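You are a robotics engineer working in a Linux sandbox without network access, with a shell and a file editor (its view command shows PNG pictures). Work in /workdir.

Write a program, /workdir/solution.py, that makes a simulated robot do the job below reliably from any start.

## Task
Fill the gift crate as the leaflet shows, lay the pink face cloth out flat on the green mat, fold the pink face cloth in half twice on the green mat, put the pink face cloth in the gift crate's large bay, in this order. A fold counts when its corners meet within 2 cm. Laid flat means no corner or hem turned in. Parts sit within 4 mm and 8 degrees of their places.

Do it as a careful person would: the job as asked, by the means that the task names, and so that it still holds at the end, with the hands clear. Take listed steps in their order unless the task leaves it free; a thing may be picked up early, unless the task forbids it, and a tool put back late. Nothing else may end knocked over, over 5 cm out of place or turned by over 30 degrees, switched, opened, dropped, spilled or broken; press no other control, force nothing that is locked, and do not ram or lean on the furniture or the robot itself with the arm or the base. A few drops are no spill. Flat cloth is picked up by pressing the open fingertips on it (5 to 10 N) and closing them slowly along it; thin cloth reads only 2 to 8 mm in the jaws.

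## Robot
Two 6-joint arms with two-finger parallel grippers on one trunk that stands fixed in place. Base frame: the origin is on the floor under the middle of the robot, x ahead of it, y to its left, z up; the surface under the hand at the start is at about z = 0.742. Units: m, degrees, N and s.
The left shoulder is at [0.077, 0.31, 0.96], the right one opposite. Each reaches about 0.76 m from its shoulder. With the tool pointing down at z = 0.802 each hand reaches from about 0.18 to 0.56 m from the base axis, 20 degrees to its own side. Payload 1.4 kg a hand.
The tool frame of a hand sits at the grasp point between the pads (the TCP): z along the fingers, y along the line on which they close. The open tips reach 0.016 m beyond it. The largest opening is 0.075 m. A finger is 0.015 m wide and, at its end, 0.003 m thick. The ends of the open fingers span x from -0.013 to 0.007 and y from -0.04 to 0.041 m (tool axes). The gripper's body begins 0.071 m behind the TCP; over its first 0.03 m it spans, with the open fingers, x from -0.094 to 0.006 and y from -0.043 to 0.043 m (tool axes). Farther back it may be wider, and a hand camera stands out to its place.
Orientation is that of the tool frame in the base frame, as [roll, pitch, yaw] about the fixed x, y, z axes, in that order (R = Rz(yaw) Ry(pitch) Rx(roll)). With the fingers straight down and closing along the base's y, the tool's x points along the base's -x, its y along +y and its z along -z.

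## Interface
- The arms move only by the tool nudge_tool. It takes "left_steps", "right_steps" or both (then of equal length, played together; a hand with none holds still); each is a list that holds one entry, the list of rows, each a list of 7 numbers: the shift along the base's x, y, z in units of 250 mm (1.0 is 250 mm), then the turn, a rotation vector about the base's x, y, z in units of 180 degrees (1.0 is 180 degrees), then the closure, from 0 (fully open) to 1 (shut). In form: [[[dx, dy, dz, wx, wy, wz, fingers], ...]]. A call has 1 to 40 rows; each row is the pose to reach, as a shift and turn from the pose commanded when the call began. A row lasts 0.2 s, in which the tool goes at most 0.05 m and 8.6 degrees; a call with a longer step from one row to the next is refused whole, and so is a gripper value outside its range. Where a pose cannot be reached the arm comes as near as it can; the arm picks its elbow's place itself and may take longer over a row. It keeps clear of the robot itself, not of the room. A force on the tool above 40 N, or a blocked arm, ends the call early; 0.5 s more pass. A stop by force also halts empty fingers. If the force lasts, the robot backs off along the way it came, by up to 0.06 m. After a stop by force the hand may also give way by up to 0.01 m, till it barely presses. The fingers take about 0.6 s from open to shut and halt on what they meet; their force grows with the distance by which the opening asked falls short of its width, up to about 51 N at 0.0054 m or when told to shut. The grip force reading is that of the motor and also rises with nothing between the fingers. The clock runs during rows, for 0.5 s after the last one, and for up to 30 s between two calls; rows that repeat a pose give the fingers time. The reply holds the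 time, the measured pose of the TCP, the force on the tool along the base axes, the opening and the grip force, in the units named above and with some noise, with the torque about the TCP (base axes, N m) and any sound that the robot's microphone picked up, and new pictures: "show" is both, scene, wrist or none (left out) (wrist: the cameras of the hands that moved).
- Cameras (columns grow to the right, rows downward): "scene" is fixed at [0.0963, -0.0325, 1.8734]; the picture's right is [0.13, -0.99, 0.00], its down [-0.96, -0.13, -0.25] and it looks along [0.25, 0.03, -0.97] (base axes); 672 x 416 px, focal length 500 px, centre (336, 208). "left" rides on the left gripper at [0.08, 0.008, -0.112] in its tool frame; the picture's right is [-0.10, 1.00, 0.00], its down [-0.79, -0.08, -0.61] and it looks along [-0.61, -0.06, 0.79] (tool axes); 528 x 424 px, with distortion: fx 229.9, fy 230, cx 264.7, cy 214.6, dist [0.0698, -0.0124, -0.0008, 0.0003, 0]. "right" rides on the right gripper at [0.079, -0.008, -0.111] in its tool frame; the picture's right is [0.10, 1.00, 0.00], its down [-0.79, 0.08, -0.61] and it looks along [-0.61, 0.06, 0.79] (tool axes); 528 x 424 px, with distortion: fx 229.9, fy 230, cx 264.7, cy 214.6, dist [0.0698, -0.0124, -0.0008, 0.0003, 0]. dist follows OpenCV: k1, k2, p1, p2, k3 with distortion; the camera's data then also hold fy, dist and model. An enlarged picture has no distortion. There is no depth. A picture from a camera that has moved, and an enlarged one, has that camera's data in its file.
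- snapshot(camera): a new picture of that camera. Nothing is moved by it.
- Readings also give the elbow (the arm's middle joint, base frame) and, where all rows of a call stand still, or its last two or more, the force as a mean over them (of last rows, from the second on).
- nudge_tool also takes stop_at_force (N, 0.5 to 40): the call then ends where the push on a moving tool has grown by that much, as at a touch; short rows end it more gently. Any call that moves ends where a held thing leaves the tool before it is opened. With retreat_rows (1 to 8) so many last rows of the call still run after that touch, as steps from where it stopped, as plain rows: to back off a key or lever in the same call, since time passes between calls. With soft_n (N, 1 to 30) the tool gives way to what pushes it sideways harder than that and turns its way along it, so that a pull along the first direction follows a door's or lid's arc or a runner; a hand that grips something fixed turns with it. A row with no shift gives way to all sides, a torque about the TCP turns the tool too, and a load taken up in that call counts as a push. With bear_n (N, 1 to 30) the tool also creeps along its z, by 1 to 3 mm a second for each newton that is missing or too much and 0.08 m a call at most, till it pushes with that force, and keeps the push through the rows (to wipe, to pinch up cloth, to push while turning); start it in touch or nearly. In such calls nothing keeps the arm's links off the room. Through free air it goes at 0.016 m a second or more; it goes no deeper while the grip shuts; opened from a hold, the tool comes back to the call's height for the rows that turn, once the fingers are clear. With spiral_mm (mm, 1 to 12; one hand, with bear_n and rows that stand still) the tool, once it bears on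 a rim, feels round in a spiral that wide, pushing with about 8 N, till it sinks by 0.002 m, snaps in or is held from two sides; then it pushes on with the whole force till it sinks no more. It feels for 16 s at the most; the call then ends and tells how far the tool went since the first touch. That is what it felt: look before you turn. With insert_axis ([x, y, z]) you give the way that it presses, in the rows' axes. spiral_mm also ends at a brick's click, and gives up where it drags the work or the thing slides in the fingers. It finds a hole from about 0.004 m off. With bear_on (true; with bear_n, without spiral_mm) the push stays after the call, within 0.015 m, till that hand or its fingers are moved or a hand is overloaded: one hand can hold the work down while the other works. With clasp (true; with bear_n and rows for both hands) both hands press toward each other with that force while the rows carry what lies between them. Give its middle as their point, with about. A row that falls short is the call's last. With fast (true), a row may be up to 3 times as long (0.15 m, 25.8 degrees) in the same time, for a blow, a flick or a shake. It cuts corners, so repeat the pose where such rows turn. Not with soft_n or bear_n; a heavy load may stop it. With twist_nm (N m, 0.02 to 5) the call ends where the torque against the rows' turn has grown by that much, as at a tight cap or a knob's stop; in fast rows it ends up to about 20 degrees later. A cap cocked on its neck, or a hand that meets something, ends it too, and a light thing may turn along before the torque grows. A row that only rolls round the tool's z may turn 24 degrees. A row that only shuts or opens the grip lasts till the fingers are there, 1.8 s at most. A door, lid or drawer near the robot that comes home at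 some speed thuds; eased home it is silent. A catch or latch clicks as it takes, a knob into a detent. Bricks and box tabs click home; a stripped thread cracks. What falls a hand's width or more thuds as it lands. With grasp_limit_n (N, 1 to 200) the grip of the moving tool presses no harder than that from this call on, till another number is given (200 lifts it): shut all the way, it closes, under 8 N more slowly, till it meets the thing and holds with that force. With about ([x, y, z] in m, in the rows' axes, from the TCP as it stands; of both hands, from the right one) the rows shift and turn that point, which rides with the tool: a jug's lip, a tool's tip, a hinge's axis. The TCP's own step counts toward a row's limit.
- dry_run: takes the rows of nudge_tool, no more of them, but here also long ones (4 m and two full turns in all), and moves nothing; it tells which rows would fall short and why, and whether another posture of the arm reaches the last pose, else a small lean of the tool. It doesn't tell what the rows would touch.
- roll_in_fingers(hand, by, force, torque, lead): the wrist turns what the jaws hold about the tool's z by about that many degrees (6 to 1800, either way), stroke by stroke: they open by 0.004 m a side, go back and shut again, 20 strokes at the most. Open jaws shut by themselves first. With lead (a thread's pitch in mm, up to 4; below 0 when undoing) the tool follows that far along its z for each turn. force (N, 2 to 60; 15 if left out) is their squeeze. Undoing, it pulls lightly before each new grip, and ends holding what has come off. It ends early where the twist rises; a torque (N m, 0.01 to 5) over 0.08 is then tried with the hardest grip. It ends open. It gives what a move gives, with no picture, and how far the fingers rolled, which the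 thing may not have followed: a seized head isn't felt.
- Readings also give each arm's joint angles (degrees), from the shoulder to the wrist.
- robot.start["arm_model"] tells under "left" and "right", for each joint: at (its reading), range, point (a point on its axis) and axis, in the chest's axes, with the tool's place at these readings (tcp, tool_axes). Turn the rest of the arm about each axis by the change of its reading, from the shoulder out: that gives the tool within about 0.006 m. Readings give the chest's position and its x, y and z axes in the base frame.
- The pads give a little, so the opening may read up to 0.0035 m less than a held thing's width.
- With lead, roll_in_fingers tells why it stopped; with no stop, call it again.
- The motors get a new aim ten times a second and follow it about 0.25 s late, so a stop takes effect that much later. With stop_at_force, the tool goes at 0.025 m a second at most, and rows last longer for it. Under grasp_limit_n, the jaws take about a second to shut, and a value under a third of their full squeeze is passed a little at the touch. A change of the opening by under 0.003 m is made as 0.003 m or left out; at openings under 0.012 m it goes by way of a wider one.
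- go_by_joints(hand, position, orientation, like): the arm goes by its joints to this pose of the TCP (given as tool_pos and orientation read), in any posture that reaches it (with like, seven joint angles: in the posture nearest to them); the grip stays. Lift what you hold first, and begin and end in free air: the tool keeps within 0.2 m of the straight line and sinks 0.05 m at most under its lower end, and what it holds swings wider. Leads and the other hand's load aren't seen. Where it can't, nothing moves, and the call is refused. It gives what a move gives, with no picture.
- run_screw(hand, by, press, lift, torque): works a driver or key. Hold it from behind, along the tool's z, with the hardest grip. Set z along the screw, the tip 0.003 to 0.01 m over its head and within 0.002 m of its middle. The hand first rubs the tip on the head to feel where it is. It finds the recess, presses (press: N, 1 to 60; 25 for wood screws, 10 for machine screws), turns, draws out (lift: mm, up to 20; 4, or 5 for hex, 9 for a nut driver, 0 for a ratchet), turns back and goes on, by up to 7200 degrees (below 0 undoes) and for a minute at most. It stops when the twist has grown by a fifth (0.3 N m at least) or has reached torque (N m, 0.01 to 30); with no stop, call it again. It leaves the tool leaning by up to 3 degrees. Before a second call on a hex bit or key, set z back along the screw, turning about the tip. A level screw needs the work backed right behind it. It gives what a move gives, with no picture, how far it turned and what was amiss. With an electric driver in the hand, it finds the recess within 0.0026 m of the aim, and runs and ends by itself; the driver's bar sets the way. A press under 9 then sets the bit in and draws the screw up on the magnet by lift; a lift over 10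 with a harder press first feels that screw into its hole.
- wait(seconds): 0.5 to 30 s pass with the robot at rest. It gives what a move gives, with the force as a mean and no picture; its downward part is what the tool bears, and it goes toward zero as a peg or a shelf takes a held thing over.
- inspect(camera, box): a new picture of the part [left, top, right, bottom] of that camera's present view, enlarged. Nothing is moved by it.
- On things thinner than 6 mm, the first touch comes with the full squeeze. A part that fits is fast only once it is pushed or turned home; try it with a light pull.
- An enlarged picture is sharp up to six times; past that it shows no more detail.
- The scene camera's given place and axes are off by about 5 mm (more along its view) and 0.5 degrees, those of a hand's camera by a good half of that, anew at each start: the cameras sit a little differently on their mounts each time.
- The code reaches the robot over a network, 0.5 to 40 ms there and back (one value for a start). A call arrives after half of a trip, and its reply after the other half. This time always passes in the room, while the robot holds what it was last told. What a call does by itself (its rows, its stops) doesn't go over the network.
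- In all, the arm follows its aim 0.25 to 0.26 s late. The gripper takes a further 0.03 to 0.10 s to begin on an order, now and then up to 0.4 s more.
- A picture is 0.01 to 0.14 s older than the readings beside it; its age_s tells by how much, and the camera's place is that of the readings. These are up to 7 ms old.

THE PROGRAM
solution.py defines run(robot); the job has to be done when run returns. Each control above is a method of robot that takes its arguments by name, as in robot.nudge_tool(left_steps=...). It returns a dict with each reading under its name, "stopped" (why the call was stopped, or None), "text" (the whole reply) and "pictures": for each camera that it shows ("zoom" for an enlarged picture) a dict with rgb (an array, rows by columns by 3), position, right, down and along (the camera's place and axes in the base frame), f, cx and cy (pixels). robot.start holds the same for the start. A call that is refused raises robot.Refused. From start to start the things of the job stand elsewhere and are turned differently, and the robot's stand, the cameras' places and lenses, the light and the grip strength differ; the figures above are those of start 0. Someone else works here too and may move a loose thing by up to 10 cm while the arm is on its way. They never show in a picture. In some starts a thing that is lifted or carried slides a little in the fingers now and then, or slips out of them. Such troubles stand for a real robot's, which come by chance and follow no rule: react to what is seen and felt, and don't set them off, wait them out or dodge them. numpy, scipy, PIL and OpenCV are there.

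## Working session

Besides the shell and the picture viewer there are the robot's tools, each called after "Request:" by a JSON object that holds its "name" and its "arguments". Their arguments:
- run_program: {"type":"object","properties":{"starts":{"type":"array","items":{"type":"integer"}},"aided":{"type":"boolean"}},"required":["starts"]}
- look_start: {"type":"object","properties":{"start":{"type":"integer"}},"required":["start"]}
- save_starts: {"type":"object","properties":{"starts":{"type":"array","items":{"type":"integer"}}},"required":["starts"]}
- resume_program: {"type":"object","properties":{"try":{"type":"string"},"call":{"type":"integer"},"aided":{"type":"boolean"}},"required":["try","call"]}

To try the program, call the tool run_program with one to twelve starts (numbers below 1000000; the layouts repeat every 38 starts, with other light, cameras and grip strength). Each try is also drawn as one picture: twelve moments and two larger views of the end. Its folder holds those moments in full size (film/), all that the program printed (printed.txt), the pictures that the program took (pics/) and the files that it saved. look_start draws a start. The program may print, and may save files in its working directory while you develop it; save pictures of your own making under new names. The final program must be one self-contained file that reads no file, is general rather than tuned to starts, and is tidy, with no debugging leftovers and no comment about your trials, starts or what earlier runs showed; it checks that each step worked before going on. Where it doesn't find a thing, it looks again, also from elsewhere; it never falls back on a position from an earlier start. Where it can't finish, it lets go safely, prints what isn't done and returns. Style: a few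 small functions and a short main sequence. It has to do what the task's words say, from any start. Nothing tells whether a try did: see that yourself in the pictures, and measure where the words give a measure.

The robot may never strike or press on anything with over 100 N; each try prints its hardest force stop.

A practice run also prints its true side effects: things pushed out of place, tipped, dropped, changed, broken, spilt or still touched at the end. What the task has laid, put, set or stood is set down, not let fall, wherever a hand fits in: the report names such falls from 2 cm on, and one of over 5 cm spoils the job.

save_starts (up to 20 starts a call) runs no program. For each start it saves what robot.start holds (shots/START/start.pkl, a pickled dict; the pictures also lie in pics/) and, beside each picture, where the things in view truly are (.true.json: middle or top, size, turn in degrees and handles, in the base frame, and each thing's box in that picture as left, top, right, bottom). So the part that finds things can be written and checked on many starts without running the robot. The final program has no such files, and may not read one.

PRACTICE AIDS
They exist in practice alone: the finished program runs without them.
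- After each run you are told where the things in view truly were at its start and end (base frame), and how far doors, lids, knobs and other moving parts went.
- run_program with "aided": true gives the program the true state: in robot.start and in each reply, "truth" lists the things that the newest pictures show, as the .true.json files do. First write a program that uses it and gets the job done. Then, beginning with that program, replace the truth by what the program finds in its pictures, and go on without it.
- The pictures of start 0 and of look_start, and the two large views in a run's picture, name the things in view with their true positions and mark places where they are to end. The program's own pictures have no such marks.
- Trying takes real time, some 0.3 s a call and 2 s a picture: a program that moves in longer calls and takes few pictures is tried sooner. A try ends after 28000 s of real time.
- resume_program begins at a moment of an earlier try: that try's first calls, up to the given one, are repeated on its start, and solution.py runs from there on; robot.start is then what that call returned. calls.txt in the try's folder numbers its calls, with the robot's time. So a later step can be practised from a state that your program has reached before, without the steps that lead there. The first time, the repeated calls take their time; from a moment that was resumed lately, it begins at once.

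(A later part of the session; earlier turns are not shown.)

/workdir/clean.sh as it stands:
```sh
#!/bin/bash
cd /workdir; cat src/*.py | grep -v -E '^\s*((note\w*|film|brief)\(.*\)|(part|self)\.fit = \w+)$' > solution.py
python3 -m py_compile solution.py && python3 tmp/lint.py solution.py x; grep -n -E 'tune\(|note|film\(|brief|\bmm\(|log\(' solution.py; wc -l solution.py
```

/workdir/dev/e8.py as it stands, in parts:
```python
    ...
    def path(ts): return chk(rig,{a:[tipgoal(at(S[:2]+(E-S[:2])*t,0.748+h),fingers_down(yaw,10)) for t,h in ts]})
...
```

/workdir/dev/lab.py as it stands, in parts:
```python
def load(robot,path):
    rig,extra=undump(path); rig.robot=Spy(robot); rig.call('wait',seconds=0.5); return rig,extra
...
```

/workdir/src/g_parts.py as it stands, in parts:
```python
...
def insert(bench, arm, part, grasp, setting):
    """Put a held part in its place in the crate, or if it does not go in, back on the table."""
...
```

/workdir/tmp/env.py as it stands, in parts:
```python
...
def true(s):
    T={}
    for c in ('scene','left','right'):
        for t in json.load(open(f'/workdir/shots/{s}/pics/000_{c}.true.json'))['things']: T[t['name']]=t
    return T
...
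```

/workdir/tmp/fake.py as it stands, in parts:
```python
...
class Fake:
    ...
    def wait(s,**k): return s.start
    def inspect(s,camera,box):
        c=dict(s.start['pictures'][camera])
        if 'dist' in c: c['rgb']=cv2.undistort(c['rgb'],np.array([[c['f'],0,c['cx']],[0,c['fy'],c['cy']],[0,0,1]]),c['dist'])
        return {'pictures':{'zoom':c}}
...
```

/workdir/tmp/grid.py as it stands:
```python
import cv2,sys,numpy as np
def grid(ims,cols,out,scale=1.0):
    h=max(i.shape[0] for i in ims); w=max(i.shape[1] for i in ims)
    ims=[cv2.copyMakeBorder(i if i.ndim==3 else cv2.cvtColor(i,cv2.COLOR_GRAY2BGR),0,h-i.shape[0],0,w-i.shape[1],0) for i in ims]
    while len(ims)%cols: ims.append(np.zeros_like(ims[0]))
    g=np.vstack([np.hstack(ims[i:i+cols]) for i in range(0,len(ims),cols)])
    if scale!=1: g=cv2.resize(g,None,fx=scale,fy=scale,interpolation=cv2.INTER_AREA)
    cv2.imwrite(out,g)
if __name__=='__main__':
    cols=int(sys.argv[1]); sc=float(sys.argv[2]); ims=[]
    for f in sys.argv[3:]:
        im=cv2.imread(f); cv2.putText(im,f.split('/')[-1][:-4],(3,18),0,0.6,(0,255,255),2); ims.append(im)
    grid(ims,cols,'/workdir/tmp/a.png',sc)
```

View /workdir/runs/049_start47/film.png

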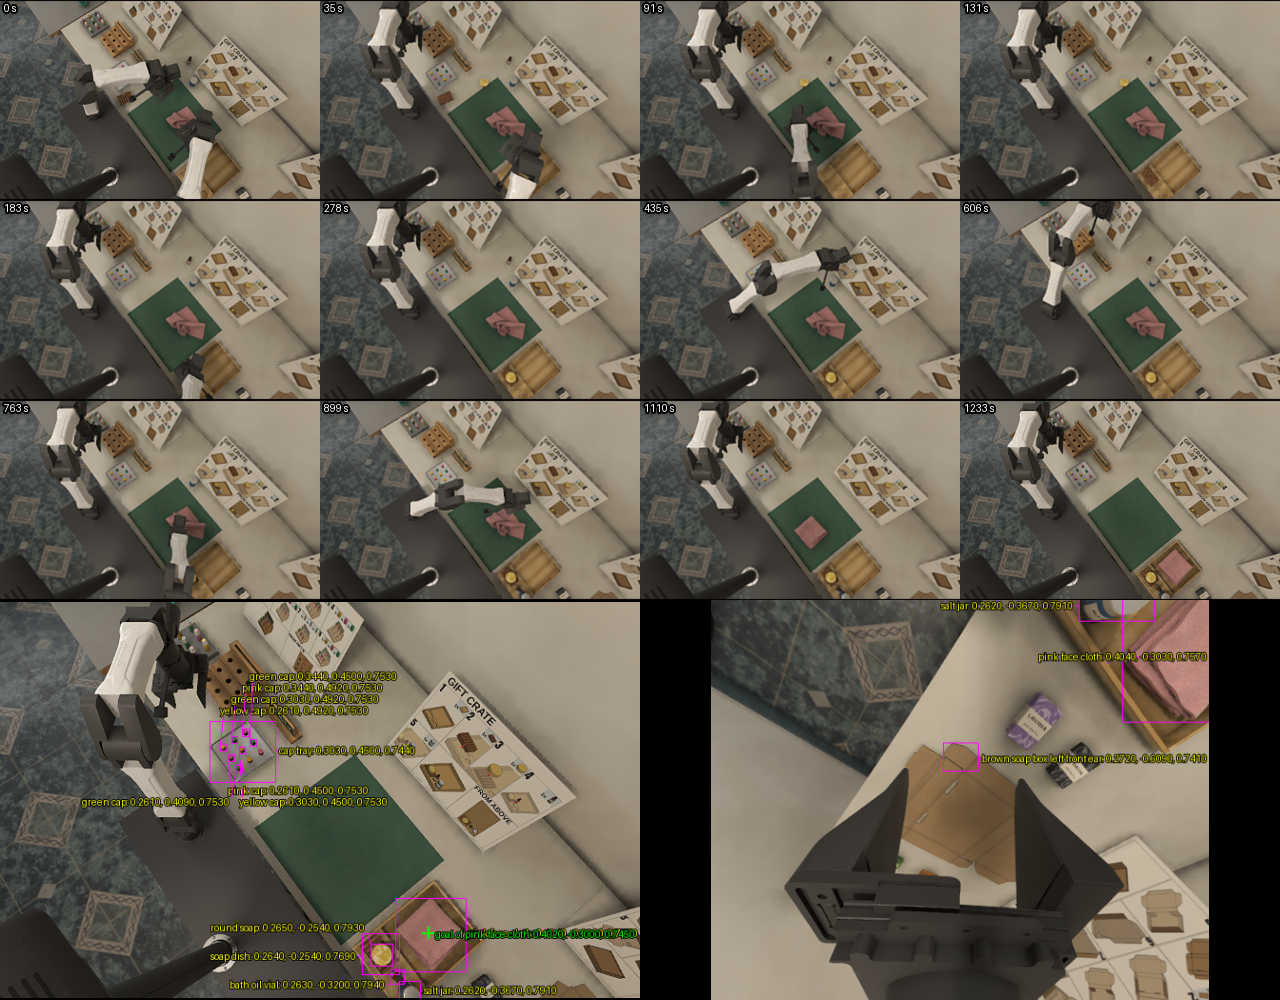

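```bash
cd /workdir && python3 - <<'E'
import json,cv2,numpy as np,sys
sys.path.insert(0,'tmp')
from grid import grid
ims=[]
for s in range(38):
    d=json.load(open(f'shots/{s}/pics/000_scene.true.json')); T={t['name']:t for t in (d if isinstance(d,list) else d['things'])}
    m=np.array(T['green mat']['top'])
    far=[(n[:9],(np.array(T[n]['centre'])-m)[:2].round(3).tolist()) for n in ('soap dish','round soap','bath oil vial','salt jar') if n in T and T[n]['centre'][0]-m[0]>0.15]
    if far:
        print(s,m[:2],far)
        c=json.load(open(f'shots/{s}/pics/000_scene.json')); im=cv2.imread(f'shots/{s}/pics/000_scene.png')
        X,Y=np.meshgrid(np.arange(.55,.05,-.002),np.arange(.5,-.3,-.002),indexing='ij')
        P=np.stack([X+m[0],Y+m[1],0*X+.742],-1)-c['position']; z=P@c['along']
        u=P@c['right']/z*c['f']+c['cx']; v=P@c['down']/z*c['f']+c['cy']
        r=cv2.remap(im,np.float32(u),np.float32(v),cv2.INTER_CUBIC)
        for y in (.1,.2,.3): cv2.line(r,(int((.5-y)/.002),0),(int((.5-y)/.002),250),(0,0,255),1)
        cv2.line(r,(0,int((.55-.195)/.002)),(400,int((.55-.195)/.002)),(255,0,0),1)
        cv2.putText(r,str(s),(3,18),0,.6,(0,255,255),2); ims.append(r)
grid(ims,4,'tmp/a.png',1)
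E
```

```text
0 [ 0.433 -0.075] [('salt jar', [0.159, 0.371])]
1 [0.383 0.125] [('round soa', [0.248, 0.212])]
2 [ 0.433 -0.025] [('bath oil ', [0.209, 0.288])]
3 [ 0.383 -0.125] [('salt jar', [0.203, 0.301])]
4 [ 0.383 -0.025] [('bath oil ', [0.21, 0.243]), ('salt jar', [0.359, 0.15])]
6 [0.383 0.125] [('bath oil ', [0.163, 0.312])]
7 [ 0.383 -0.025] [('salt jar', [0.203, 0.285])]
8 [ 0.483 -0.025] [('round soa', [0.273, 0.15])]
9 [0.383 0.025] [('bath oil ', [0.306, 0.237]), ('salt jar', [0.235, 0.116])]
10 [ 0.333 -0.025] [('salt jar', [0.239, 0.263])]
11 [ 0.383 -0.075] [('soap dish', [0.248, 0.348]), ('bath oil ', [0.15, 0.217])]
12 [ 0.383 -0.025] [('round soa', [0.268, 0.23])]
13 [0.333 0.075] [('salt jar', [0.179, 0.306])]
14 [ 0.433 -0.025] [('round soa', [0.203, 0.293])]
15 [0.383 0.075] [('round soa', [0.247, 0.206])]
16 [0.383 0.075] [('bath oil ', [0.182, 0.269])]
17 [ 0.483 -0.075] [('bath oil ', [0.272, 0.283])]
18 [0.383 0.075] [('salt jar', [0.165, 0.345])]Traceback (most recent call last):
  File "<stdin>", line 7, in <module>
KeyError: 'green mat'
```

View /workdir/tmp/a.png

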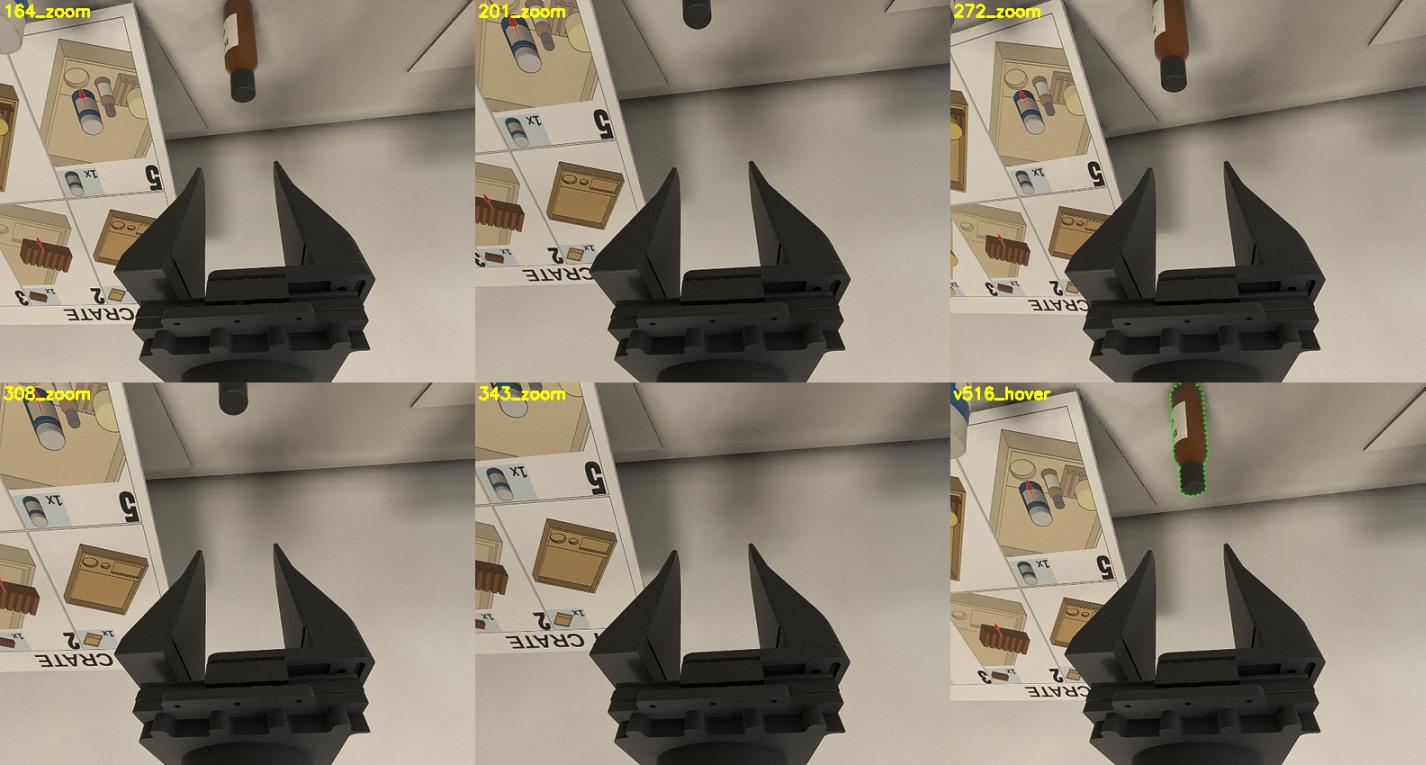

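```bash
cd /workdir && python3 - <<'E'
import json,cv2,numpy as np,sys,glob
sys.path.insert(0,'tmp')
from grid import grid
ims=[]
for s in range(38):
    T={}
    for f in glob.glob(f'shots/{s}/pics/000_*.true.json'):
        d=json.load(open(f)); T.update({t['name']:t for t in (d if isinstance(d,list) else d['things'])})
    if 'green mat' not in T: continue
    m=np.array(T['green mat']['top'])
    far=[(n[:9],(np.array(T[n]['centre'])-m)[:2].round(3).tolist()) for n in ('soap dish','round soap','bath oil vial','salt jar') if n in T and T[n]['centre'][0]-m[0]>0.245]
    if far:
        print(s,m[:2],far)
        c=json.load(open(f'shots/{s}/pics/000_scene.json')); im=cv2.imread(f'shots/{s}/pics/000_scene.png')
        X,Y=np.meshgrid(np.arange(.6,.1,-.002),np.arange(.5,-.3,-.002),indexing='ij')
        P=np.stack([X+m[0],Y+m[1],0*X+.742],-1)-c['position']; z=P@c['along']
        u=P@c['right']/z*c['f']+c['cx']; v=P@c['down']/z*c['f']+c['cy']
        r=cv2.remap(im,np.float32(u),np.float32(v),cv2.INTER_CUBIC)
        for y in (0,.1,.2,.3): cv2.line(r,(int((.5-y)/.002),235),(int((.5-y)/.002),250),(0,0,255),1)
        for x in (.2,.3,.4,.5): cv2.line(r,(0,int((.6-x)/.002)),(15,int((.6-x)/.002)),(255,0,0),1)
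        cv2.putText(r,str(s),(20,18),0,.6,(0,0,255),2); ims.append(r)
grid(ims,4,'tmp/a.png',1)
E
```

```text
1 [0.383 0.125] [('round soa', [0.248, 0.212])]
4 [ 0.383 -0.025] [('salt jar', [0.359, 0.15])]
8 [ 0.483 -0.025] [('round soa', [0.273, 0.15])]
9 [0.383 0.025] [('bath oil ', [0.306, 0.237])]
11 [ 0.383 -0.075] [('soap dish', [0.248, 0.348])]
12 [ 0.383 -0.025] [('round soa', [0.268, 0.23])]
15 [0.383 0.075] [('round soa', [0.247, 0.206])]
17 [ 0.483 -0.075] [('bath oil ', [0.272, 0.283])]
28 [0.433 0.025] [('bath oil ', [0.307, 0.246])]
29 [ 0.333 -0.025] [('bath oil ', [0.251, 0.291])]
32 [ 0.433 -0.025] [('salt jar', [0.318, 0.201])]
33 [ 0.383 -0.275] [('bath oil ', [0.303, 0.183])]
35 [ 0.333 -0.075] [('salt jar', [0.286, 0.18])]
37 [ 0.383 -0.075] [('salt jar', [0.265, 0.232])]
```

View /workdir/tmp/a.png

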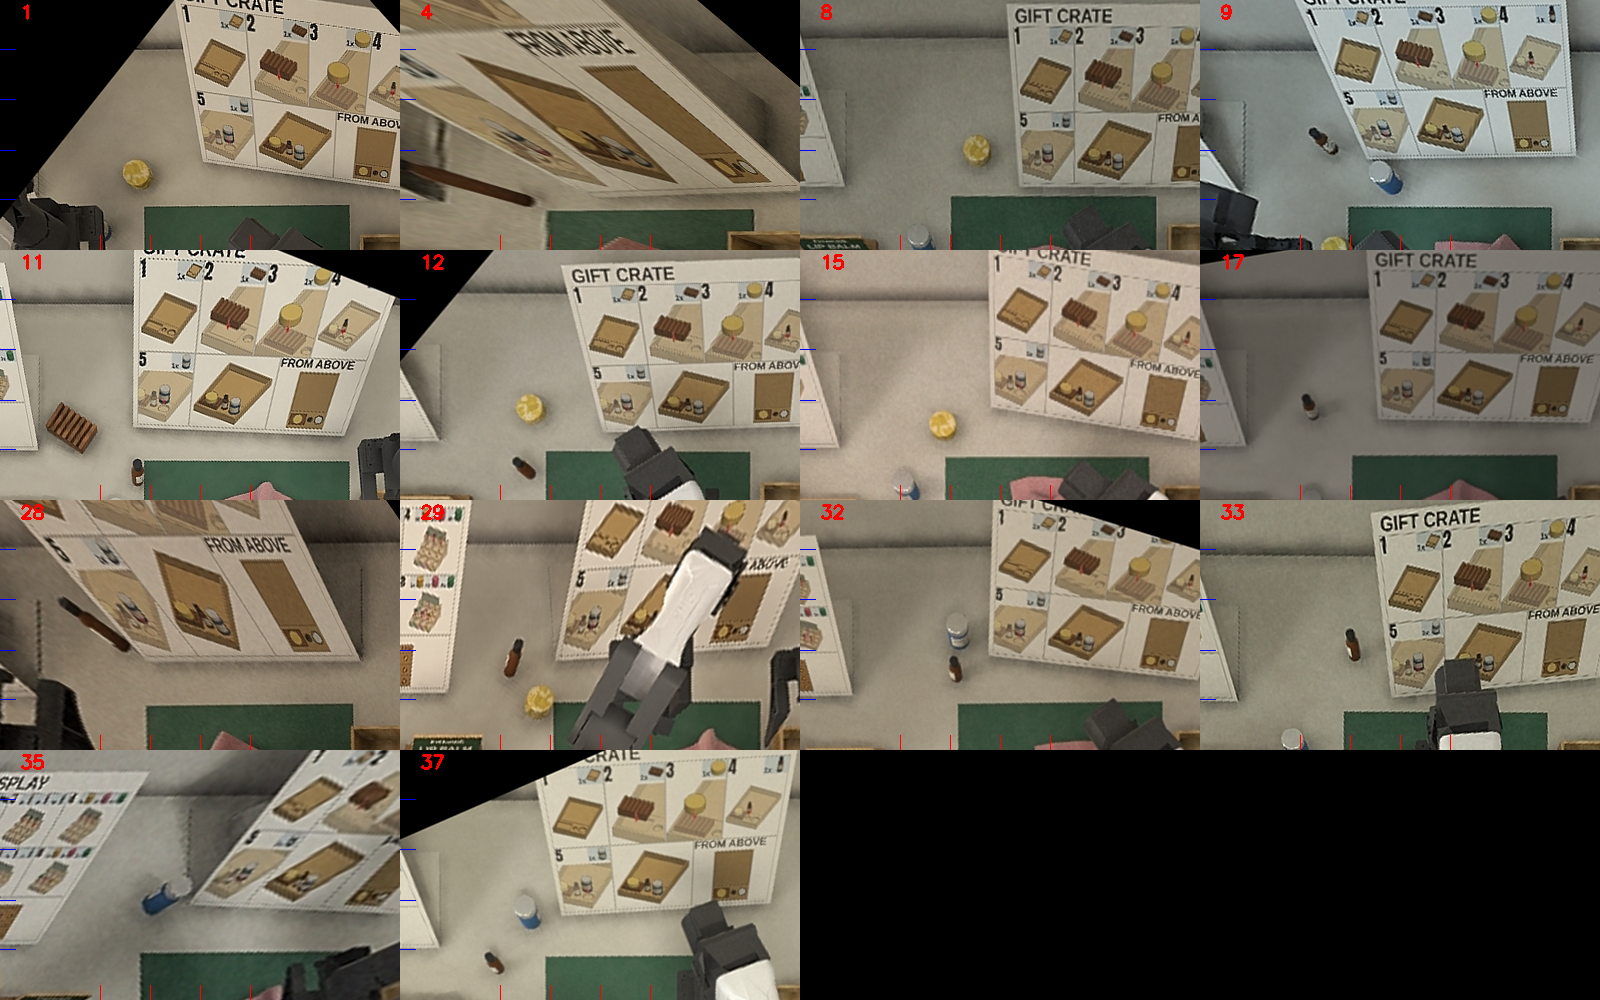

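```bash
cd /workdir && sed -n 168,172p runs/049_start47/calls.txt && cat > solution.py <<'E'
import numpy as np, cv2
def run(robot):
    def show(tag, r):
        print(tag, r['left_tool_pos'], r['left_orientation'], r['left_ft_force'], r['left_torque'], r['left_joint angles'], r.get('stopped'))
        p = robot.inspect(camera='left', box=[0,0,528,424])['pictures']['zoom']
        cv2.imwrite(f'L{tag}.png', p['rgb'][:,:,::-1])
    def mv(tag, d, w=(0,0,0)):
        rows=[[*(np.array(d)/.25*t), *(np.array(w)/180*t), 1-.048/.075] for t in np.linspace(0,1,7)[1:]]
        robot.nudge_tool(left_steps=[[list(map(float,r)) for r in rows]]); show(tag, robot.wait(seconds=0.6))
    show('0', robot.start)
    robot.snapshot(camera='scene')
    mv('1', (0,0.02,0)); mv('2', (0,-0.02,0)); mv('3',(-.03,0,0)); mv('4',(.03,0,0)); mv('5',(0,0,.02)); mv('6',(0,0,-.02)); mv('7',(0,0,0),(0,5,0)); mv('8',(0,0,0),(0,-5,0))
E
```

```text
168 230.8 s inspect
169 243.3 s nudge_tool
170 244.3 s wait
171 244.3 s inspect
172 245.5 s nudge_tool
```

Request:
{"name": "resume_program", "arguments": {"try": "049_start47", "call": 170, "aided": true}}

```text
start 47: the program ran to its end; ended at 266 s after 26 calls; force stops 0; side effects: none; picture: runs/051_start47/film.png
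truly, at the start (base frame, m): soap dish middle [0.24, 0.314, 0.751], turned -13.0 degrees; round soap middle [0.482, 0.246, 0.753], turned 59.0 degrees; bath oil vial middle [0.689, 0.263, 0.776], turned -5.0 degrees; salt jar middle [0.618, 0.141, 0.773], turned 86.0 degrees; pink face cloth middle [0.418, -0.018, 0.762], its own corners [[0.422, 0.05, 0.745], [0.362, -0.03, 0.745], [0.447, -0.15, 0.745], [0.501, 0.052, 0.746]], 34% lying open; green mat top [0.383, 0.025, 0.742], turned 90.0 degrees; gift crate's large bay top [0.402, -0.3, 0.745], turned 90.0 degrees; gift crate middle [0.358, -0.3, 0.756], turned -90.0 degrees; pink cap middle [0.344, 0.409, 0.753], turned -90.0 degrees; yellow cap middle [0.303, 0.409, 0.753], turned -90.0 degrees; green cap middle [0.344, 0.45, 0.753], turned -90.0 degrees; display sign middle [0.458, 0.45, 0.78], turned -90.0 degrees; yellow cap middle [0.303, 0.45, 0.753], turned -90.0 degrees; cap tray middle [0.303, 0.45, 0.744], turned -90.0 degrees; sign rest middle [0.458, 0.45, 0.749], turned -90.0 degrees; pink cap middle [0.344, 0.492, 0.753], turned -90.0 degrees
truly, at the end (base frame, m): soap dish middle [0.264, -0.254, 0.769], turned -90.0 degrees; round soap middle [0.265, -0.254, 0.793], turned -45.0 degrees; bath oil vial middle [0.689, 0.263, 0.776], turned -5.0 degrees; salt jar middle [0.618, 0.141, 0.773], turned 86.0 degrees; pink face cloth middle [0.418, -0.018, 0.762], its own corners [[0.422, 0.05, 0.745], [0.362, -0.03, 0.745], [0.447, -0.15, 0.745], [0.501, 0.052, 0.746]], 34% lying open; green mat top [0.383, 0.025, 0.742], turned 90.0 degrees; gift crate's large bay top [0.402, -0.3, 0.745], turned 90.0 degrees; lavender soap middle [0.318, -0.495, 0.752], turned -86.0 degrees; brown soap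 box left front ear middle [0.272, -0.609, 0.741], turned to 0.0 degrees (shut 90.0, open 0.0); display sign middle [0.458, 0.45, 0.78], turned -90.0 degrees; sign rest middle [0.458, 0.45, 0.749], turned -90.0 degrees; brown soap box left side middle [0.367, -0.609, 0.741], turned to 0.0 degrees (shut 90.0, open 0.0); brown soap box inner wall middle [0.227, -0.72, 0.741], turned to 0.0 degrees (shut 90.0, open 0.0); brown soap box wall top middle [0.25, -0.72, 0.741], turned to 0.0 degrees (shut 90.0, open 0.0); brown soap box front wall middle [0.273, -0.72, 0.741], turned to -0.0 degrees (shut 90.0, open 0.0); charcoal soap middle [0.428, -0.5, 0.752], turned -95.0 degrees
truly, parts that move: brown soap box left lid wing turns from 90 (shut) to 0 (open) degrees: 0 at the start, 0 to 0 on the way, 0 at the end; brown soap box lid turns from 90 (shut) to 0 (open) degrees: 0 at the start, 0 to 0 on the way, 0 at the end; brown soap box left front ear turns from 90 (shut) to 0 (open) degrees: 0 at the start, 0 to 0 on the way, 0 at the end; brown soap box left side turns from 90 (shut) to 0 (open) degrees: 0 at the start, 0 to 0 on the way, 0 at the end; brown soap box inner wall turns from 90 (shut) to 0 (open) degrees: 0 at the start, 0 to 0 on the way, 0 at the end; brown soap box wall top turns from 90 (shut) to 0 (open) degrees: 0 at the start, 0 to 0 on the way, 0 at the end; brown soap box front wall turns from 90 (shut) to 0 (open) degrees: -0 at the start, -0 to -0 on the way, -0 at the end
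0 [0.6833, 0.267, 0.8496] [178.8, 35.0, 176.3] [4.7, -0.5, -0.6] [0.01, 0.07, 0.04] [3.3, 72.7, 0.0, 23.5, 48.8, 91.0, -0.3] None
1 [0.6859, 0.2872, 0.8506] [178.9, 35.5, 176.5] [3.7, -0.8, -0.5] [0.01, 0.02, 0.05] [1.2, 72.9, 0.0, 23.2, 48.4, 89.8, -1.8] None
2 [0.6846, 0.2662, 0.8494] [179.1, 35.3, 175.3] [2.1, 0.2, -1.5] [0.04, 0.04, -0.06] [3.2, 73.2, 0.0, 22.7, 48.8, 90.0, -1.3] None
3 [0.6579, 0.2673, 0.8536] [179.0, 36.2, 175.2] [-5.9, 1.0, 0.9] [-0.04, -0.05, -0.05] [3.3, 57.2, 0.0, 53.3, 33.3, 90.1, -1.2] None
4 [0.6844, 0.2669, 0.8497] [179.1, 35.2, 175.4] [4.6, 0.8, -0.6] [-0.01, 0.02, -0.04] [3.1, 73.9, 0.0, 21.2, 49.8, 90.1, -1.2] None
5 [0.6875, 0.2672, 0.8677] [179.0, 36.6, 175.4] [-1.2, 0.2, 0.6] [-0.03, -0.07, -0.03] [3.1, 74.4, 0.0, 16.6, 52.4, 90.1, -1.2] None
6 [0.6824, 0.2668, 0.8468] [179.1, 35.5, 175.4] [-7.4, 0.3, 0.0] [-0.05, 0.05, -0.04] [3.2, 69.8, 0.0, 30.2, 44.5, 90.1, -1.2] None
7 [0.6796, 0.2672, 0.842] [179.1, 33.5, 175.4] [3.3, 0.3, -1.0] [0.01, 0.05, -0.06] [3.1, 75.5, 0.0, 19.0, 52.0, 90.1, -1.2] None
8 [0.6827, 0.2672, 0.8452] [178.7, 39.4, 175.3] [-6.6, 1.0, -0.1] [0.0, -0.05, -0.03] [3.2, 62.4, 0.0, 46.8, 31.5, 90.3, -1.2] None
```

```bash
cd /workdir/runs/051_start47 && python3 ../../tmp/grid.py 5 0.6 L0.png L1.png L2.png L3.png L4.png L5.png L6.png L7.png L8.png; cd /workdir; ./clean.sh
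```

```text
unused []
unused local finger_edge {'_outside'}
unused local fold_toward_robot {'_misses'}
unused local fold_to_the_right {'_misses'}
unused local put_in_bay {'_misses'}
166:    r, g, b = np.moveaxis(np.log(np.maximum(rgb, 0) + 4), -1, 0)
2231 solution.py
```

View /workdir/tmp/a.png

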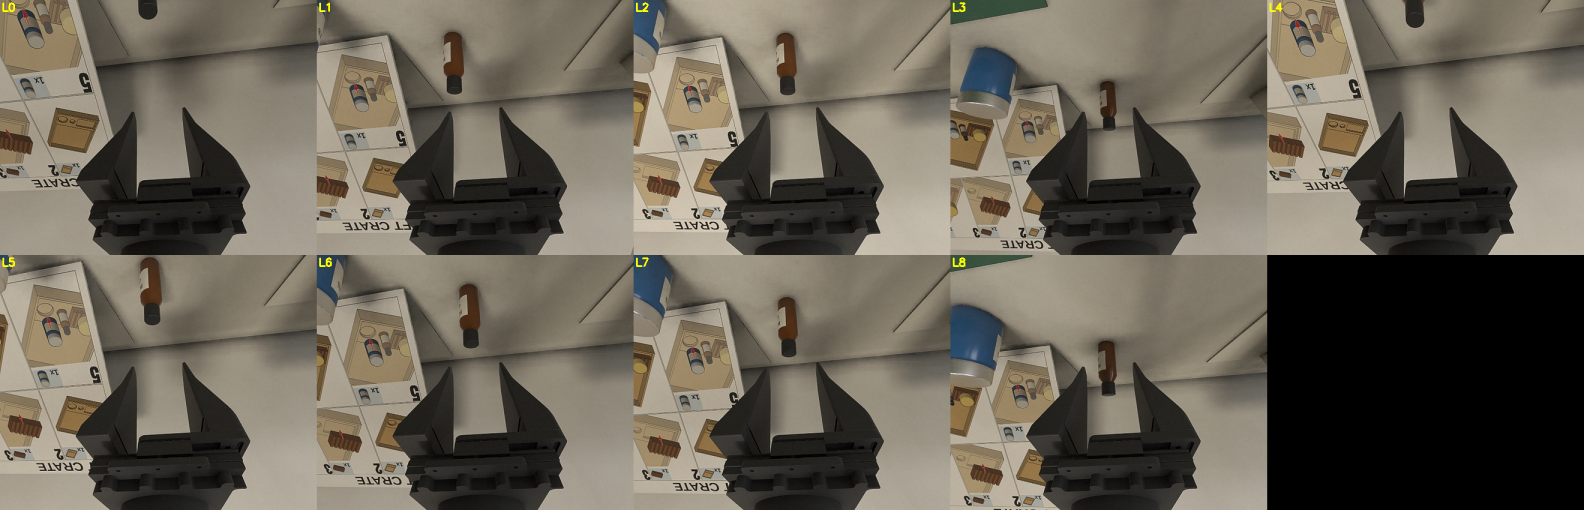

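```bash
cd /workdir && cat > solution.py <<'E'
import numpy as np, cv2
def run(robot):
    def show(tag, r):
        p = robot.inspect(camera='left', box=[0,0,528,424])['pictures']['zoom']
        print(tag, r['clock'], r['left_tool_pos'], r['left_orientation'], r['left_ft_force'], r['left_joint angles'], p.get('age_s'))
        cv2.imwrite(f'L{tag}.png', p['rgb'][:,:,::-1])
    def mv(tag, d, w=(0,0,0)):
        rows=[[*(np.array(d)/.25*t), *(np.array(w)/180*t), 1-.048/.075] for t in np.linspace(0,1,7)[1:]]
        robot.nudge_tool(left_steps=[[list(map(float,r)) for r in rows]]); show(tag, robot.wait(seconds=0.5))
    show('0', robot.start)
    for t in '123': show(t, robot.wait(seconds=0.5))
    show('4', robot.wait(seconds=3))
    mv('5',(-.03,0,0))
    for t in '678': show(t, robot.wait(seconds=0.5))
    show('9', robot.wait(seconds=3))
E
```

```text
(no output)
```

Request:
{"name": "resume_program", "arguments": {"try": "049_start47", "call": 170, "aided": true}}

```text
start 47: the program ran to its end; ended at 260 s after 20 calls; force stops 0; side effects: none; picture: runs/052_start47/film.png
truly, at the start (base frame, m): soap dish middle [0.24, 0.314, 0.751], turned -13.0 degrees; round soap middle [0.482, 0.246, 0.753], turned 59.0 degrees; bath oil vial middle [0.689, 0.263, 0.776], turned -5.0 degrees; salt jar middle [0.618, 0.141, 0.773], turned 86.0 degrees; pink face cloth middle [0.418, -0.018, 0.762], its own corners [[0.422, 0.05, 0.745], [0.362, -0.03, 0.745], [0.447, -0.15, 0.745], [0.501, 0.052, 0.746]], 34% lying open; green mat top [0.383, 0.025, 0.742], turned 90.0 degrees; gift crate's large bay top [0.402, -0.3, 0.745], turned 90.0 degrees; gift crate middle [0.358, -0.3, 0.756], turned -90.0 degrees; pink cap middle [0.344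, 0.409, 0.753], turned -90.0 degrees; yellow cap middle [0.303, 0.409, 0.753], turned -90.0 degrees; green cap middle [0.344, 0.45, 0.753], turned -90.0 degrees; display sign middle [0.458, 0.45, 0.78], turned -90.0 degrees; yellow cap middle [0.303, 0.45, 0.753], turned -90.0 degrees; cap tray middle [0.303, 0.45, 0.744], turned -90.0 degrees; sign rest middle [0.458, 0.45, 0.749], turned -90.0 degrees; pink cap middle [0.344, 0.492, 0.753], turned -90.0 degrees
truly, at the end (base frame, m): soap dish middle [0.264, -0.254, 0.769], turned -90.0 degrees; round soap middle [0.265, -0.254, 0.793], turned -45.0 degrees; bath oil vial middle [0.689, 0.263, 0.776], turned -5.0 degrees; salt jar middle [0.618, 0.141, 0.773], turned 86.0 degrees; pink face cloth middle [0.418, -0.018, 0.762], its own corners [[0.422, 0.05, 0.745], [0.362, -0.03, 0.745], [0.447, -0.15, 0.745], [0.501, 0.052, 0.746]], 34% lying open; gift crate's large bay top [0.402, -0.3, 0.745], turned 90.0 degrees; lavender soap middle [0.318, -0.495, 0.752], turned -86.0 degrees; brown soap box left front ear middle [0.272, -0.609, 0.741], turned to 0.0 degrees (shut 90.0, open 0.0); display sign middle [0.458, 0.45, 0.78], turned -90.0 degrees; brown soap box left side middle [0.367, -0.609, 0.741], turned to 0.0 degrees (shut 90.0, open 0.0); sign rest middle [0.458, 0.45, 0.749], turned -90.0 degrees; brown soap box inner wall middle [0.227, -0.72, 0.741], turned to 0.0 degrees (shut 90.0, open 0.0); brown soap box wall top middle [0.25, -0.72, 0.741], turned to 0.0 degrees (shut 90.0, open 0.0); brown soap box front wall middle [0.273, -0.72, 0.741], turned to -0.0 degrees (shut 90.0, open 0.0); gift leaflet middle [0.767, -0.017, 0.873], turned -89.0 degrees; charcoal soap middle [0.428, -0.5, 0.752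], turned -95.0 degrees
truly, parts that move: brown soap box left front ear turns from 90 (shut) to 0 (open) degrees: 0 at the start, 0 to 0 on the way, 0 at the end; brown soap box left side turns from 90 (shut) to 0 (open) degrees: 0 at the start, 0 to 0 on the way, 0 at the end; brown soap box inner wall turns from 90 (shut) to 0 (open) degrees: 0 at the start, 0 to 0 on the way, 0 at the end; brown soap box wall top turns from 90 (shut) to 0 (open) degrees: 0 at the start, 0 to 0 on the way, 0 at the end; brown soap box front wall turns from 90 (shut) to 0 (open) degrees: -0 at the start, -0 to -0 on the way, -0 at the end
0 244.3 [0.6833, 0.267, 0.8496] [178.8, 35.0, 176.3] [4.7, -0.5, -0.6] [3.3, 72.7, 0.0, 23.5, 48.8, 91.0, -0.3] 0.038
1 245.3 [0.6842, 0.267, 0.8503] [178.8, 35.3, 176.3] [5.4, -0.6, -1.1] [3.3, 72.7, 0.0, 23.5, 48.5, 91.0, -0.3] 0.028
2 246.3 [0.6833, 0.267, 0.8485] [178.8, 35.0, 176.3] [5.4, -0.4, -0.1] [3.3, 72.7, 0.0, 23.8, 48.5, 91.0, -0.3] 0.017
3 247.4 [0.6833, 0.267, 0.8485] [178.8, 35.0, 176.3] [4.8, 0.2, -0.8] [3.3, 72.7, 0.0, 23.8, 48.5, 91.0, -0.3] 0.04
4 250.9 [0.6833, 0.267, 0.8487] [178.8, 35.0, 176.3] [5.2, 0.1, -0.6] [3.3, 72.7, 0.0, 23.8, 48.5, 91.0, -0.4] 0.035
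5 253.6 [0.6574, 0.2675, 0.8528] [178.8, 36.2, 176.2] [-5.7, 1.1, -1.0] [3.4, 57.1, 0.0, 53.7, 33.1, 91.0, -0.3] 0.016
6 254.7 [0.6586, 0.2673, 0.8546] [178.8, 36.5, 176.2] [-6.1, -0.3, -1.7] [3.4, 57.1, 0.0, 53.4, 33.1, 91.0, -0.3] 0.015
7 255.7 [0.6586, 0.2673, 0.8546] [178.8, 36.5, 176.2] [-6.0, -0.6, -0.4] [3.4, 57.1, 0.0, 53.4, 33.1, 91.0, -0.3] 0.038
8 256.7 [0.6587, 0.2673, 0.8546] [178.8, 36.5, 176.2] [-5.7, 0.2, -0.2] [3.4, 57.1, 0.0, 53.3, 33.1, 91.0, -0.3] 0.027
9 260.2 [0.6588, 0.2673, 0.8546] [178.8, 36.5, 176.2] [-5.1, 0.1, -0.1] [3.4, 57.1, 0.0, 53.3, 33.1, 91.0, -0.4] 0.033
```

```bash
cd /workdir/runs/052_start47 && python3 ../../tmp/grid.py 5 0.6 L?.png; cd /workdir; ./clean.sh | tail -1
```

```text
2231 solution.py
```

View /workdir/tmp/a.png

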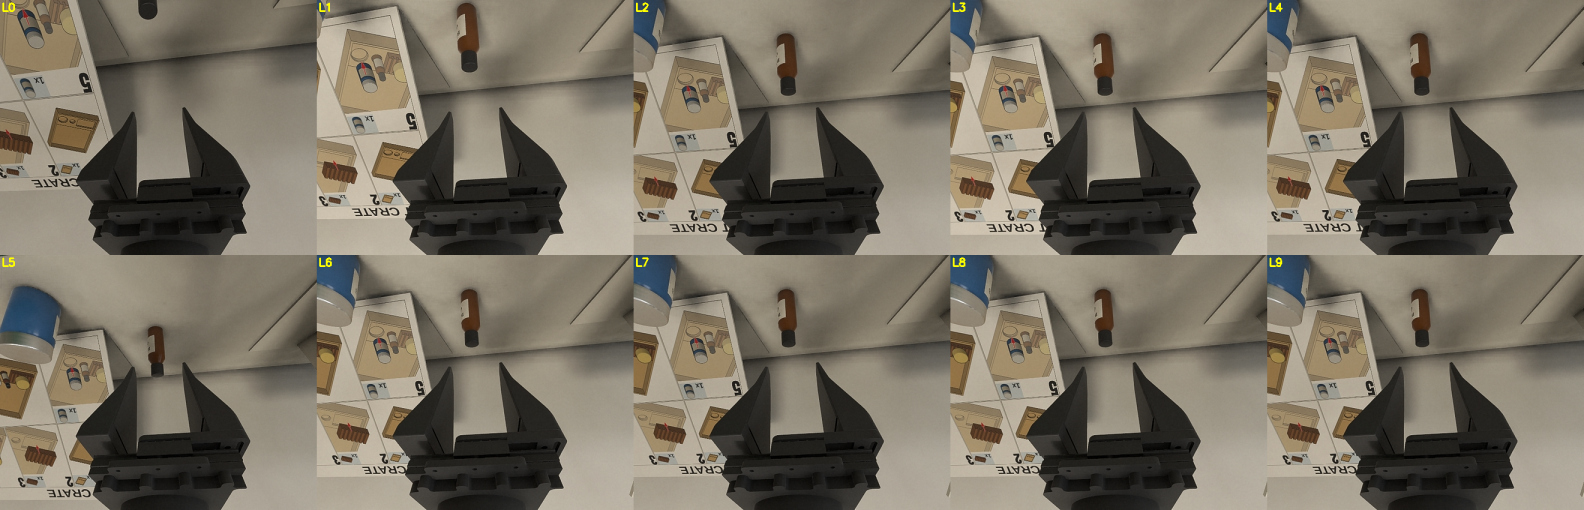

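```bash
cd /workdir && cat > solution.py <<'E'
import numpy as np, cv2
def run(robot):
    def pic():
        p = robot.inspect(camera='left', box=[0,0,528,424])['pictures']['zoom']
        return cv2.cvtColor(p['rgb'],cv2.COLOR_RGB2GRAY)[:170].copy(), p
    def flow(a,b):
        pts=cv2.goodFeaturesToTrack(a,80,0.02,6); q,ok,_=cv2.calcOpticalFlowPyrLK(cv2.equalizeHist(a),cv2.equalizeHist(b),pts,None,winSize=(31,31),maxLevel=4)
        return np.median((q-pts)[ok[:,0]>0,0],0).round(1).tolist()
    def mv(d, n, w=(0,0,0), first=0.5):
        rows=[[*(np.array(d)/.25*t), *(np.array(w)/180*t), 1-.048/.075] for t in np.linspace(0,1,n+1)[1:]]
        r0=robot.nudge_tool(left_steps=[[list(map(float,r)) for r in rows]])
        r=robot.wait(seconds=first); a,pa=pic(); robot.wait(seconds=0.5); b,_=pic(); r2=robot.wait(seconds=2); c,pc=pic()
        print(d,n,first,'joints',r['left_joint angles'],'first',flow(c,a),'second',flow(c,b),'read moved',((np.array(pa['position'])-pc['position'])*1000).round(1))
    robot.wait(seconds=2)
    mv((-.03,0,0),6,first=1.5); mv((.03,0,0),6,first=1.5); mv((-.03,0,0),6,first=2.5); mv((.03,0,0),6,first=2.5)
    mv((-.03,0,0),6); mv((-.04,0,0),2); mv((-.08,0,.03),3,(0,20,0)); mv((-.12,-.05,0),3,(0,15,0)); mv((.08,0,0),2); mv((-.16,0,0),4); mv((0,0,.08),2); mv((0,0,-.08),2); mv((0,-.16,0),4)
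E
```

```text
(no output)
```

Request:
{"name": "resume_program", "arguments": {"try": "049_start47", "call": 170, "aided": true}}

```text
start 47: the program ran to its end; ended at 329 s after 92 calls; force stops 0; side effects: none; picture: runs/053_start47/film.png
truly, at the start (base frame, m): soap dish middle [0.24, 0.314, 0.751], turned -13.0 degrees; round soap middle [0.482, 0.246, 0.753], turned 59.0 degrees; bath oil vial middle [0.689, 0.263, 0.776], turned -5.0 degrees; salt jar middle [0.618, 0.141, 0.773], turned 86.0 degrees; pink face cloth middle [0.418, -0.018, 0.762], its own corners [[0.422, 0.05, 0.745], [0.362, -0.03, 0.745], [0.447, -0.15, 0.745], [0.501, 0.052, 0.746]], 34% lying open; green mat top [0.383, 0.025, 0.742], turned 90.0 degrees; gift crate's large bay top [0.402, -0.3, 0.745], turned 90.0 degrees; gift crate middle [0.358, -0.3, 0.756], turned -90.0 degrees; pink cap middle [0.344, 0.409, 0.753], turned -90.0 degrees; yellow cap middle [0.303, 0.409, 0.753], turned -90.0 degrees; green cap middle [0.344, 0.45, 0.753], turned -90.0 degrees; display sign middle [0.458, 0.45, 0.78], turned -90.0 degrees; yellow cap middle [0.303, 0.45, 0.753], turned -90.0 degrees; cap tray middle [0.303, 0.45, 0.744], turned -90.0 degrees; sign rest middle [0.458, 0.45, 0.749], turned -90.0 degrees; pink cap middle [0.344, 0.492, 0.753], turned -90.0 degrees
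truly, at the end (base frame, m): soap dish middle [0.264, -0.254, 0.769], turned -90.0 degrees; round soap middle [0.265, -0.254, 0.793], turned -45.0 degrees; bath oil vial middle [0.689, 0.263, 0.776], turned -5.0 degrees; salt jar middle [0.618, 0.141, 0.773], turned 86.0 degrees; pink face cloth middle [0.418, -0.018, 0.762], its own corners [[0.422, 0.05, 0.745], [0.362, -0.03, 0.745], [0.447, -0.15, 0.745], [0.501, 0.052, 0.746]], 34% lying open; green mat top [0.383, 0.025, 0.742], turned 90.0 degrees; gift crate's large bay top [0.402, -0.3, 0.745], turned 90.0 degrees; lavender soap middle [0.318, -0.495, 0.752], turned -86.0 degrees; brown soap box left front ear middle [0.272, -0.609, 0.741], turned to 0.0 degrees (shut 90.0, open 0.0); brown soap box left side middle [0.367, -0.609, 0.741], turned to 0.0 degrees (shut 90.0, open 0.0); brown soap box inner wall middle [0.227, -0.72, 0.741], turned to 0.0 degrees (shut 90.0, open 0.0); brown soap box wall top middle [0.25, -0.72, 0.741], turned to 0.0 degrees (shut 90.0, open 0.0); brown soap box front wall middle [0.273, -0.72, 0.741], turned to -0.0 degrees (shut 90.0, open 0.0); charcoal soap middle [0.428, -0.5, 0.752], turned -95.0 degrees; brown soap box middle [0.367, -0.72, 0.741], turned -90.0 degrees; gift crate middle [0.358, -0.3, 0.756], turned -90.0 degrees
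truly, parts that move: brown soap box left front ear turns from 90 (shut) to 0 (open) degrees: 0 at the start, 0 to 0 on the way, 0 at the end; brown soap box left side turns from 90 (shut) to 0 (open) degrees: 0 at the start, 0 to 0 on the way, 0 at the end; brown soap box inner wall turns from 90 (shut) to 0 (open) degrees: 0 at the start, 0 to 0 on the way, 0 at the end; brown soap box wall top turns from 90 (shut) to 0 (open) degrees: 0 at the start, 0 to 0 on the way, 0 at the end; brown soap box front wall turns from 90 (shut) to 0 (open) degrees: -0 at the start, -0 to -0 on the way, -0 at the end
(-0.03, 0, 0) 6 1.5 joints [3.4, 56.9, 0.0, 53.5, 33.0, 91.0, -0.3] first [0.10000000149011612, 0.20000000298023224] second [0.10000000149011612, 0.10000000149011612] read moved [-0.2  0.  -0.1]
(0.03, 0, 0) 6 1.5 joints [3.3, 72.9, 0.0, 23.1, 48.7, 90.9, -0.4] first [-1.7999999523162842, -6.099999904632568] second [0.0, 0.10000000149011612] read moved [0.6 0.  1.2]
(-0.03, 0, 0) 6 2.5 joints [3.3, 57.2, 0.0, 53.1, 33.3, 90.9, -0.4] first [0.20000000298023224, 0.10000000149011612] second [0.10000000149011612, 0.10000000149011612] read moved [-0.1  0.   0. ]
(0.03, 0, 0) 6 2.5 joints [3.2, 74.0, 0.0, 21.2, 49.7, 90.9, -0.4] first [0.10000000149011612, 0.10000000149011612] second [0.10000000149011612, 0.10000000149011612] read moved [ 0.  -0.1 -0.1]
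(-0.03, 0, 0) 6 0.5 joints [3.3, 56.9, 0.0, 53.9, 33.1, 90.9, -0.4] first [12.0, 14.100000381469727] second [7.699999809265137, 34.20000076293945] read moved [-1.1  0.2 -1.1]
(-0.04, 0, 0) 2 0.5 joints [3.6, 46.3, 0.0, 73.9, 24.9, 90.9, -0.4] first [-0.30000001192092896, 0.30000001192092896] second [-0.20000000298023224, 0.20000000298023224] read moved [ 0.1  0.  -0.2]
(-0.08, 0, 0.03) 3 0.5 joints [3.9, 44.5, 0.0, 65.1, 54.5, 90.0, -0.3] first [0.0, 0.30000001192092896] second [0.0, 0.20000000298023224] read moved [ 0.   0.1 -0.2]
(-0.12, -0.05, 0) 3 0.5 joints [11.8, 32.7, 0.0, 85.1, 60.8, 89.2, 7.8] first [0.20000000298023224, -0.20000000298023224] second [0.10000000149011612, -0.20000000298023224] read moved [ 0.1  0.  -0.1]
(0.08, 0, 0) 2 0.5 joints [9.8, 53.5, 0.0, 48.3, 76.3, 89.1, 6.8] first [0.10000000149011612, -0.6000000238418579] second [0.0, -0.4000000059604645] read moved [0.1 0.  0.2]
(-0.16, 0, 0) 4 0.5 joints [14.1, 16.0, 0.0, 108.8, 54.5, 89.1, 10.1] first [-0.0, -0.10000000149011612] second [-0.0, -0.10000000149011612] read moved [0.1 0.1 0. ]
(0, 0, 0.08) 2 0.5 joints [14.2, 12.5, 0.0, 94.9, 71.2, 89.1, 10.2] first [-0.30000001192092896, 0.4000000059604645] second [-0.20000000298023224, 0.30000001192092896] read moved [ 0.   0.1 -0.2]
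(0, 0, -0.08) 2 0.5 joints [14.3, 15.7, 0.0, 109.0, 54.3, 89.1, 10.3] first [-0.10000000149011612, -0.20000000298023224] second [-0.10000000149011612, -0.10000000149011612] read moved [0.  0.  0.1]
(0, -0.16, 0) 4 0.5 joints [37.1, 29.9, 0.0, 88.3, 59.6, 88.9, 33.0] first [-0.10000000149011612, 0.0] second [-0.10000000149011612, 0.0] read moved [-0.2  0.2  0. ]
```

```bash
cd /workdir; ./clean.sh | tail -1
```

```text
2231 solution.py
```

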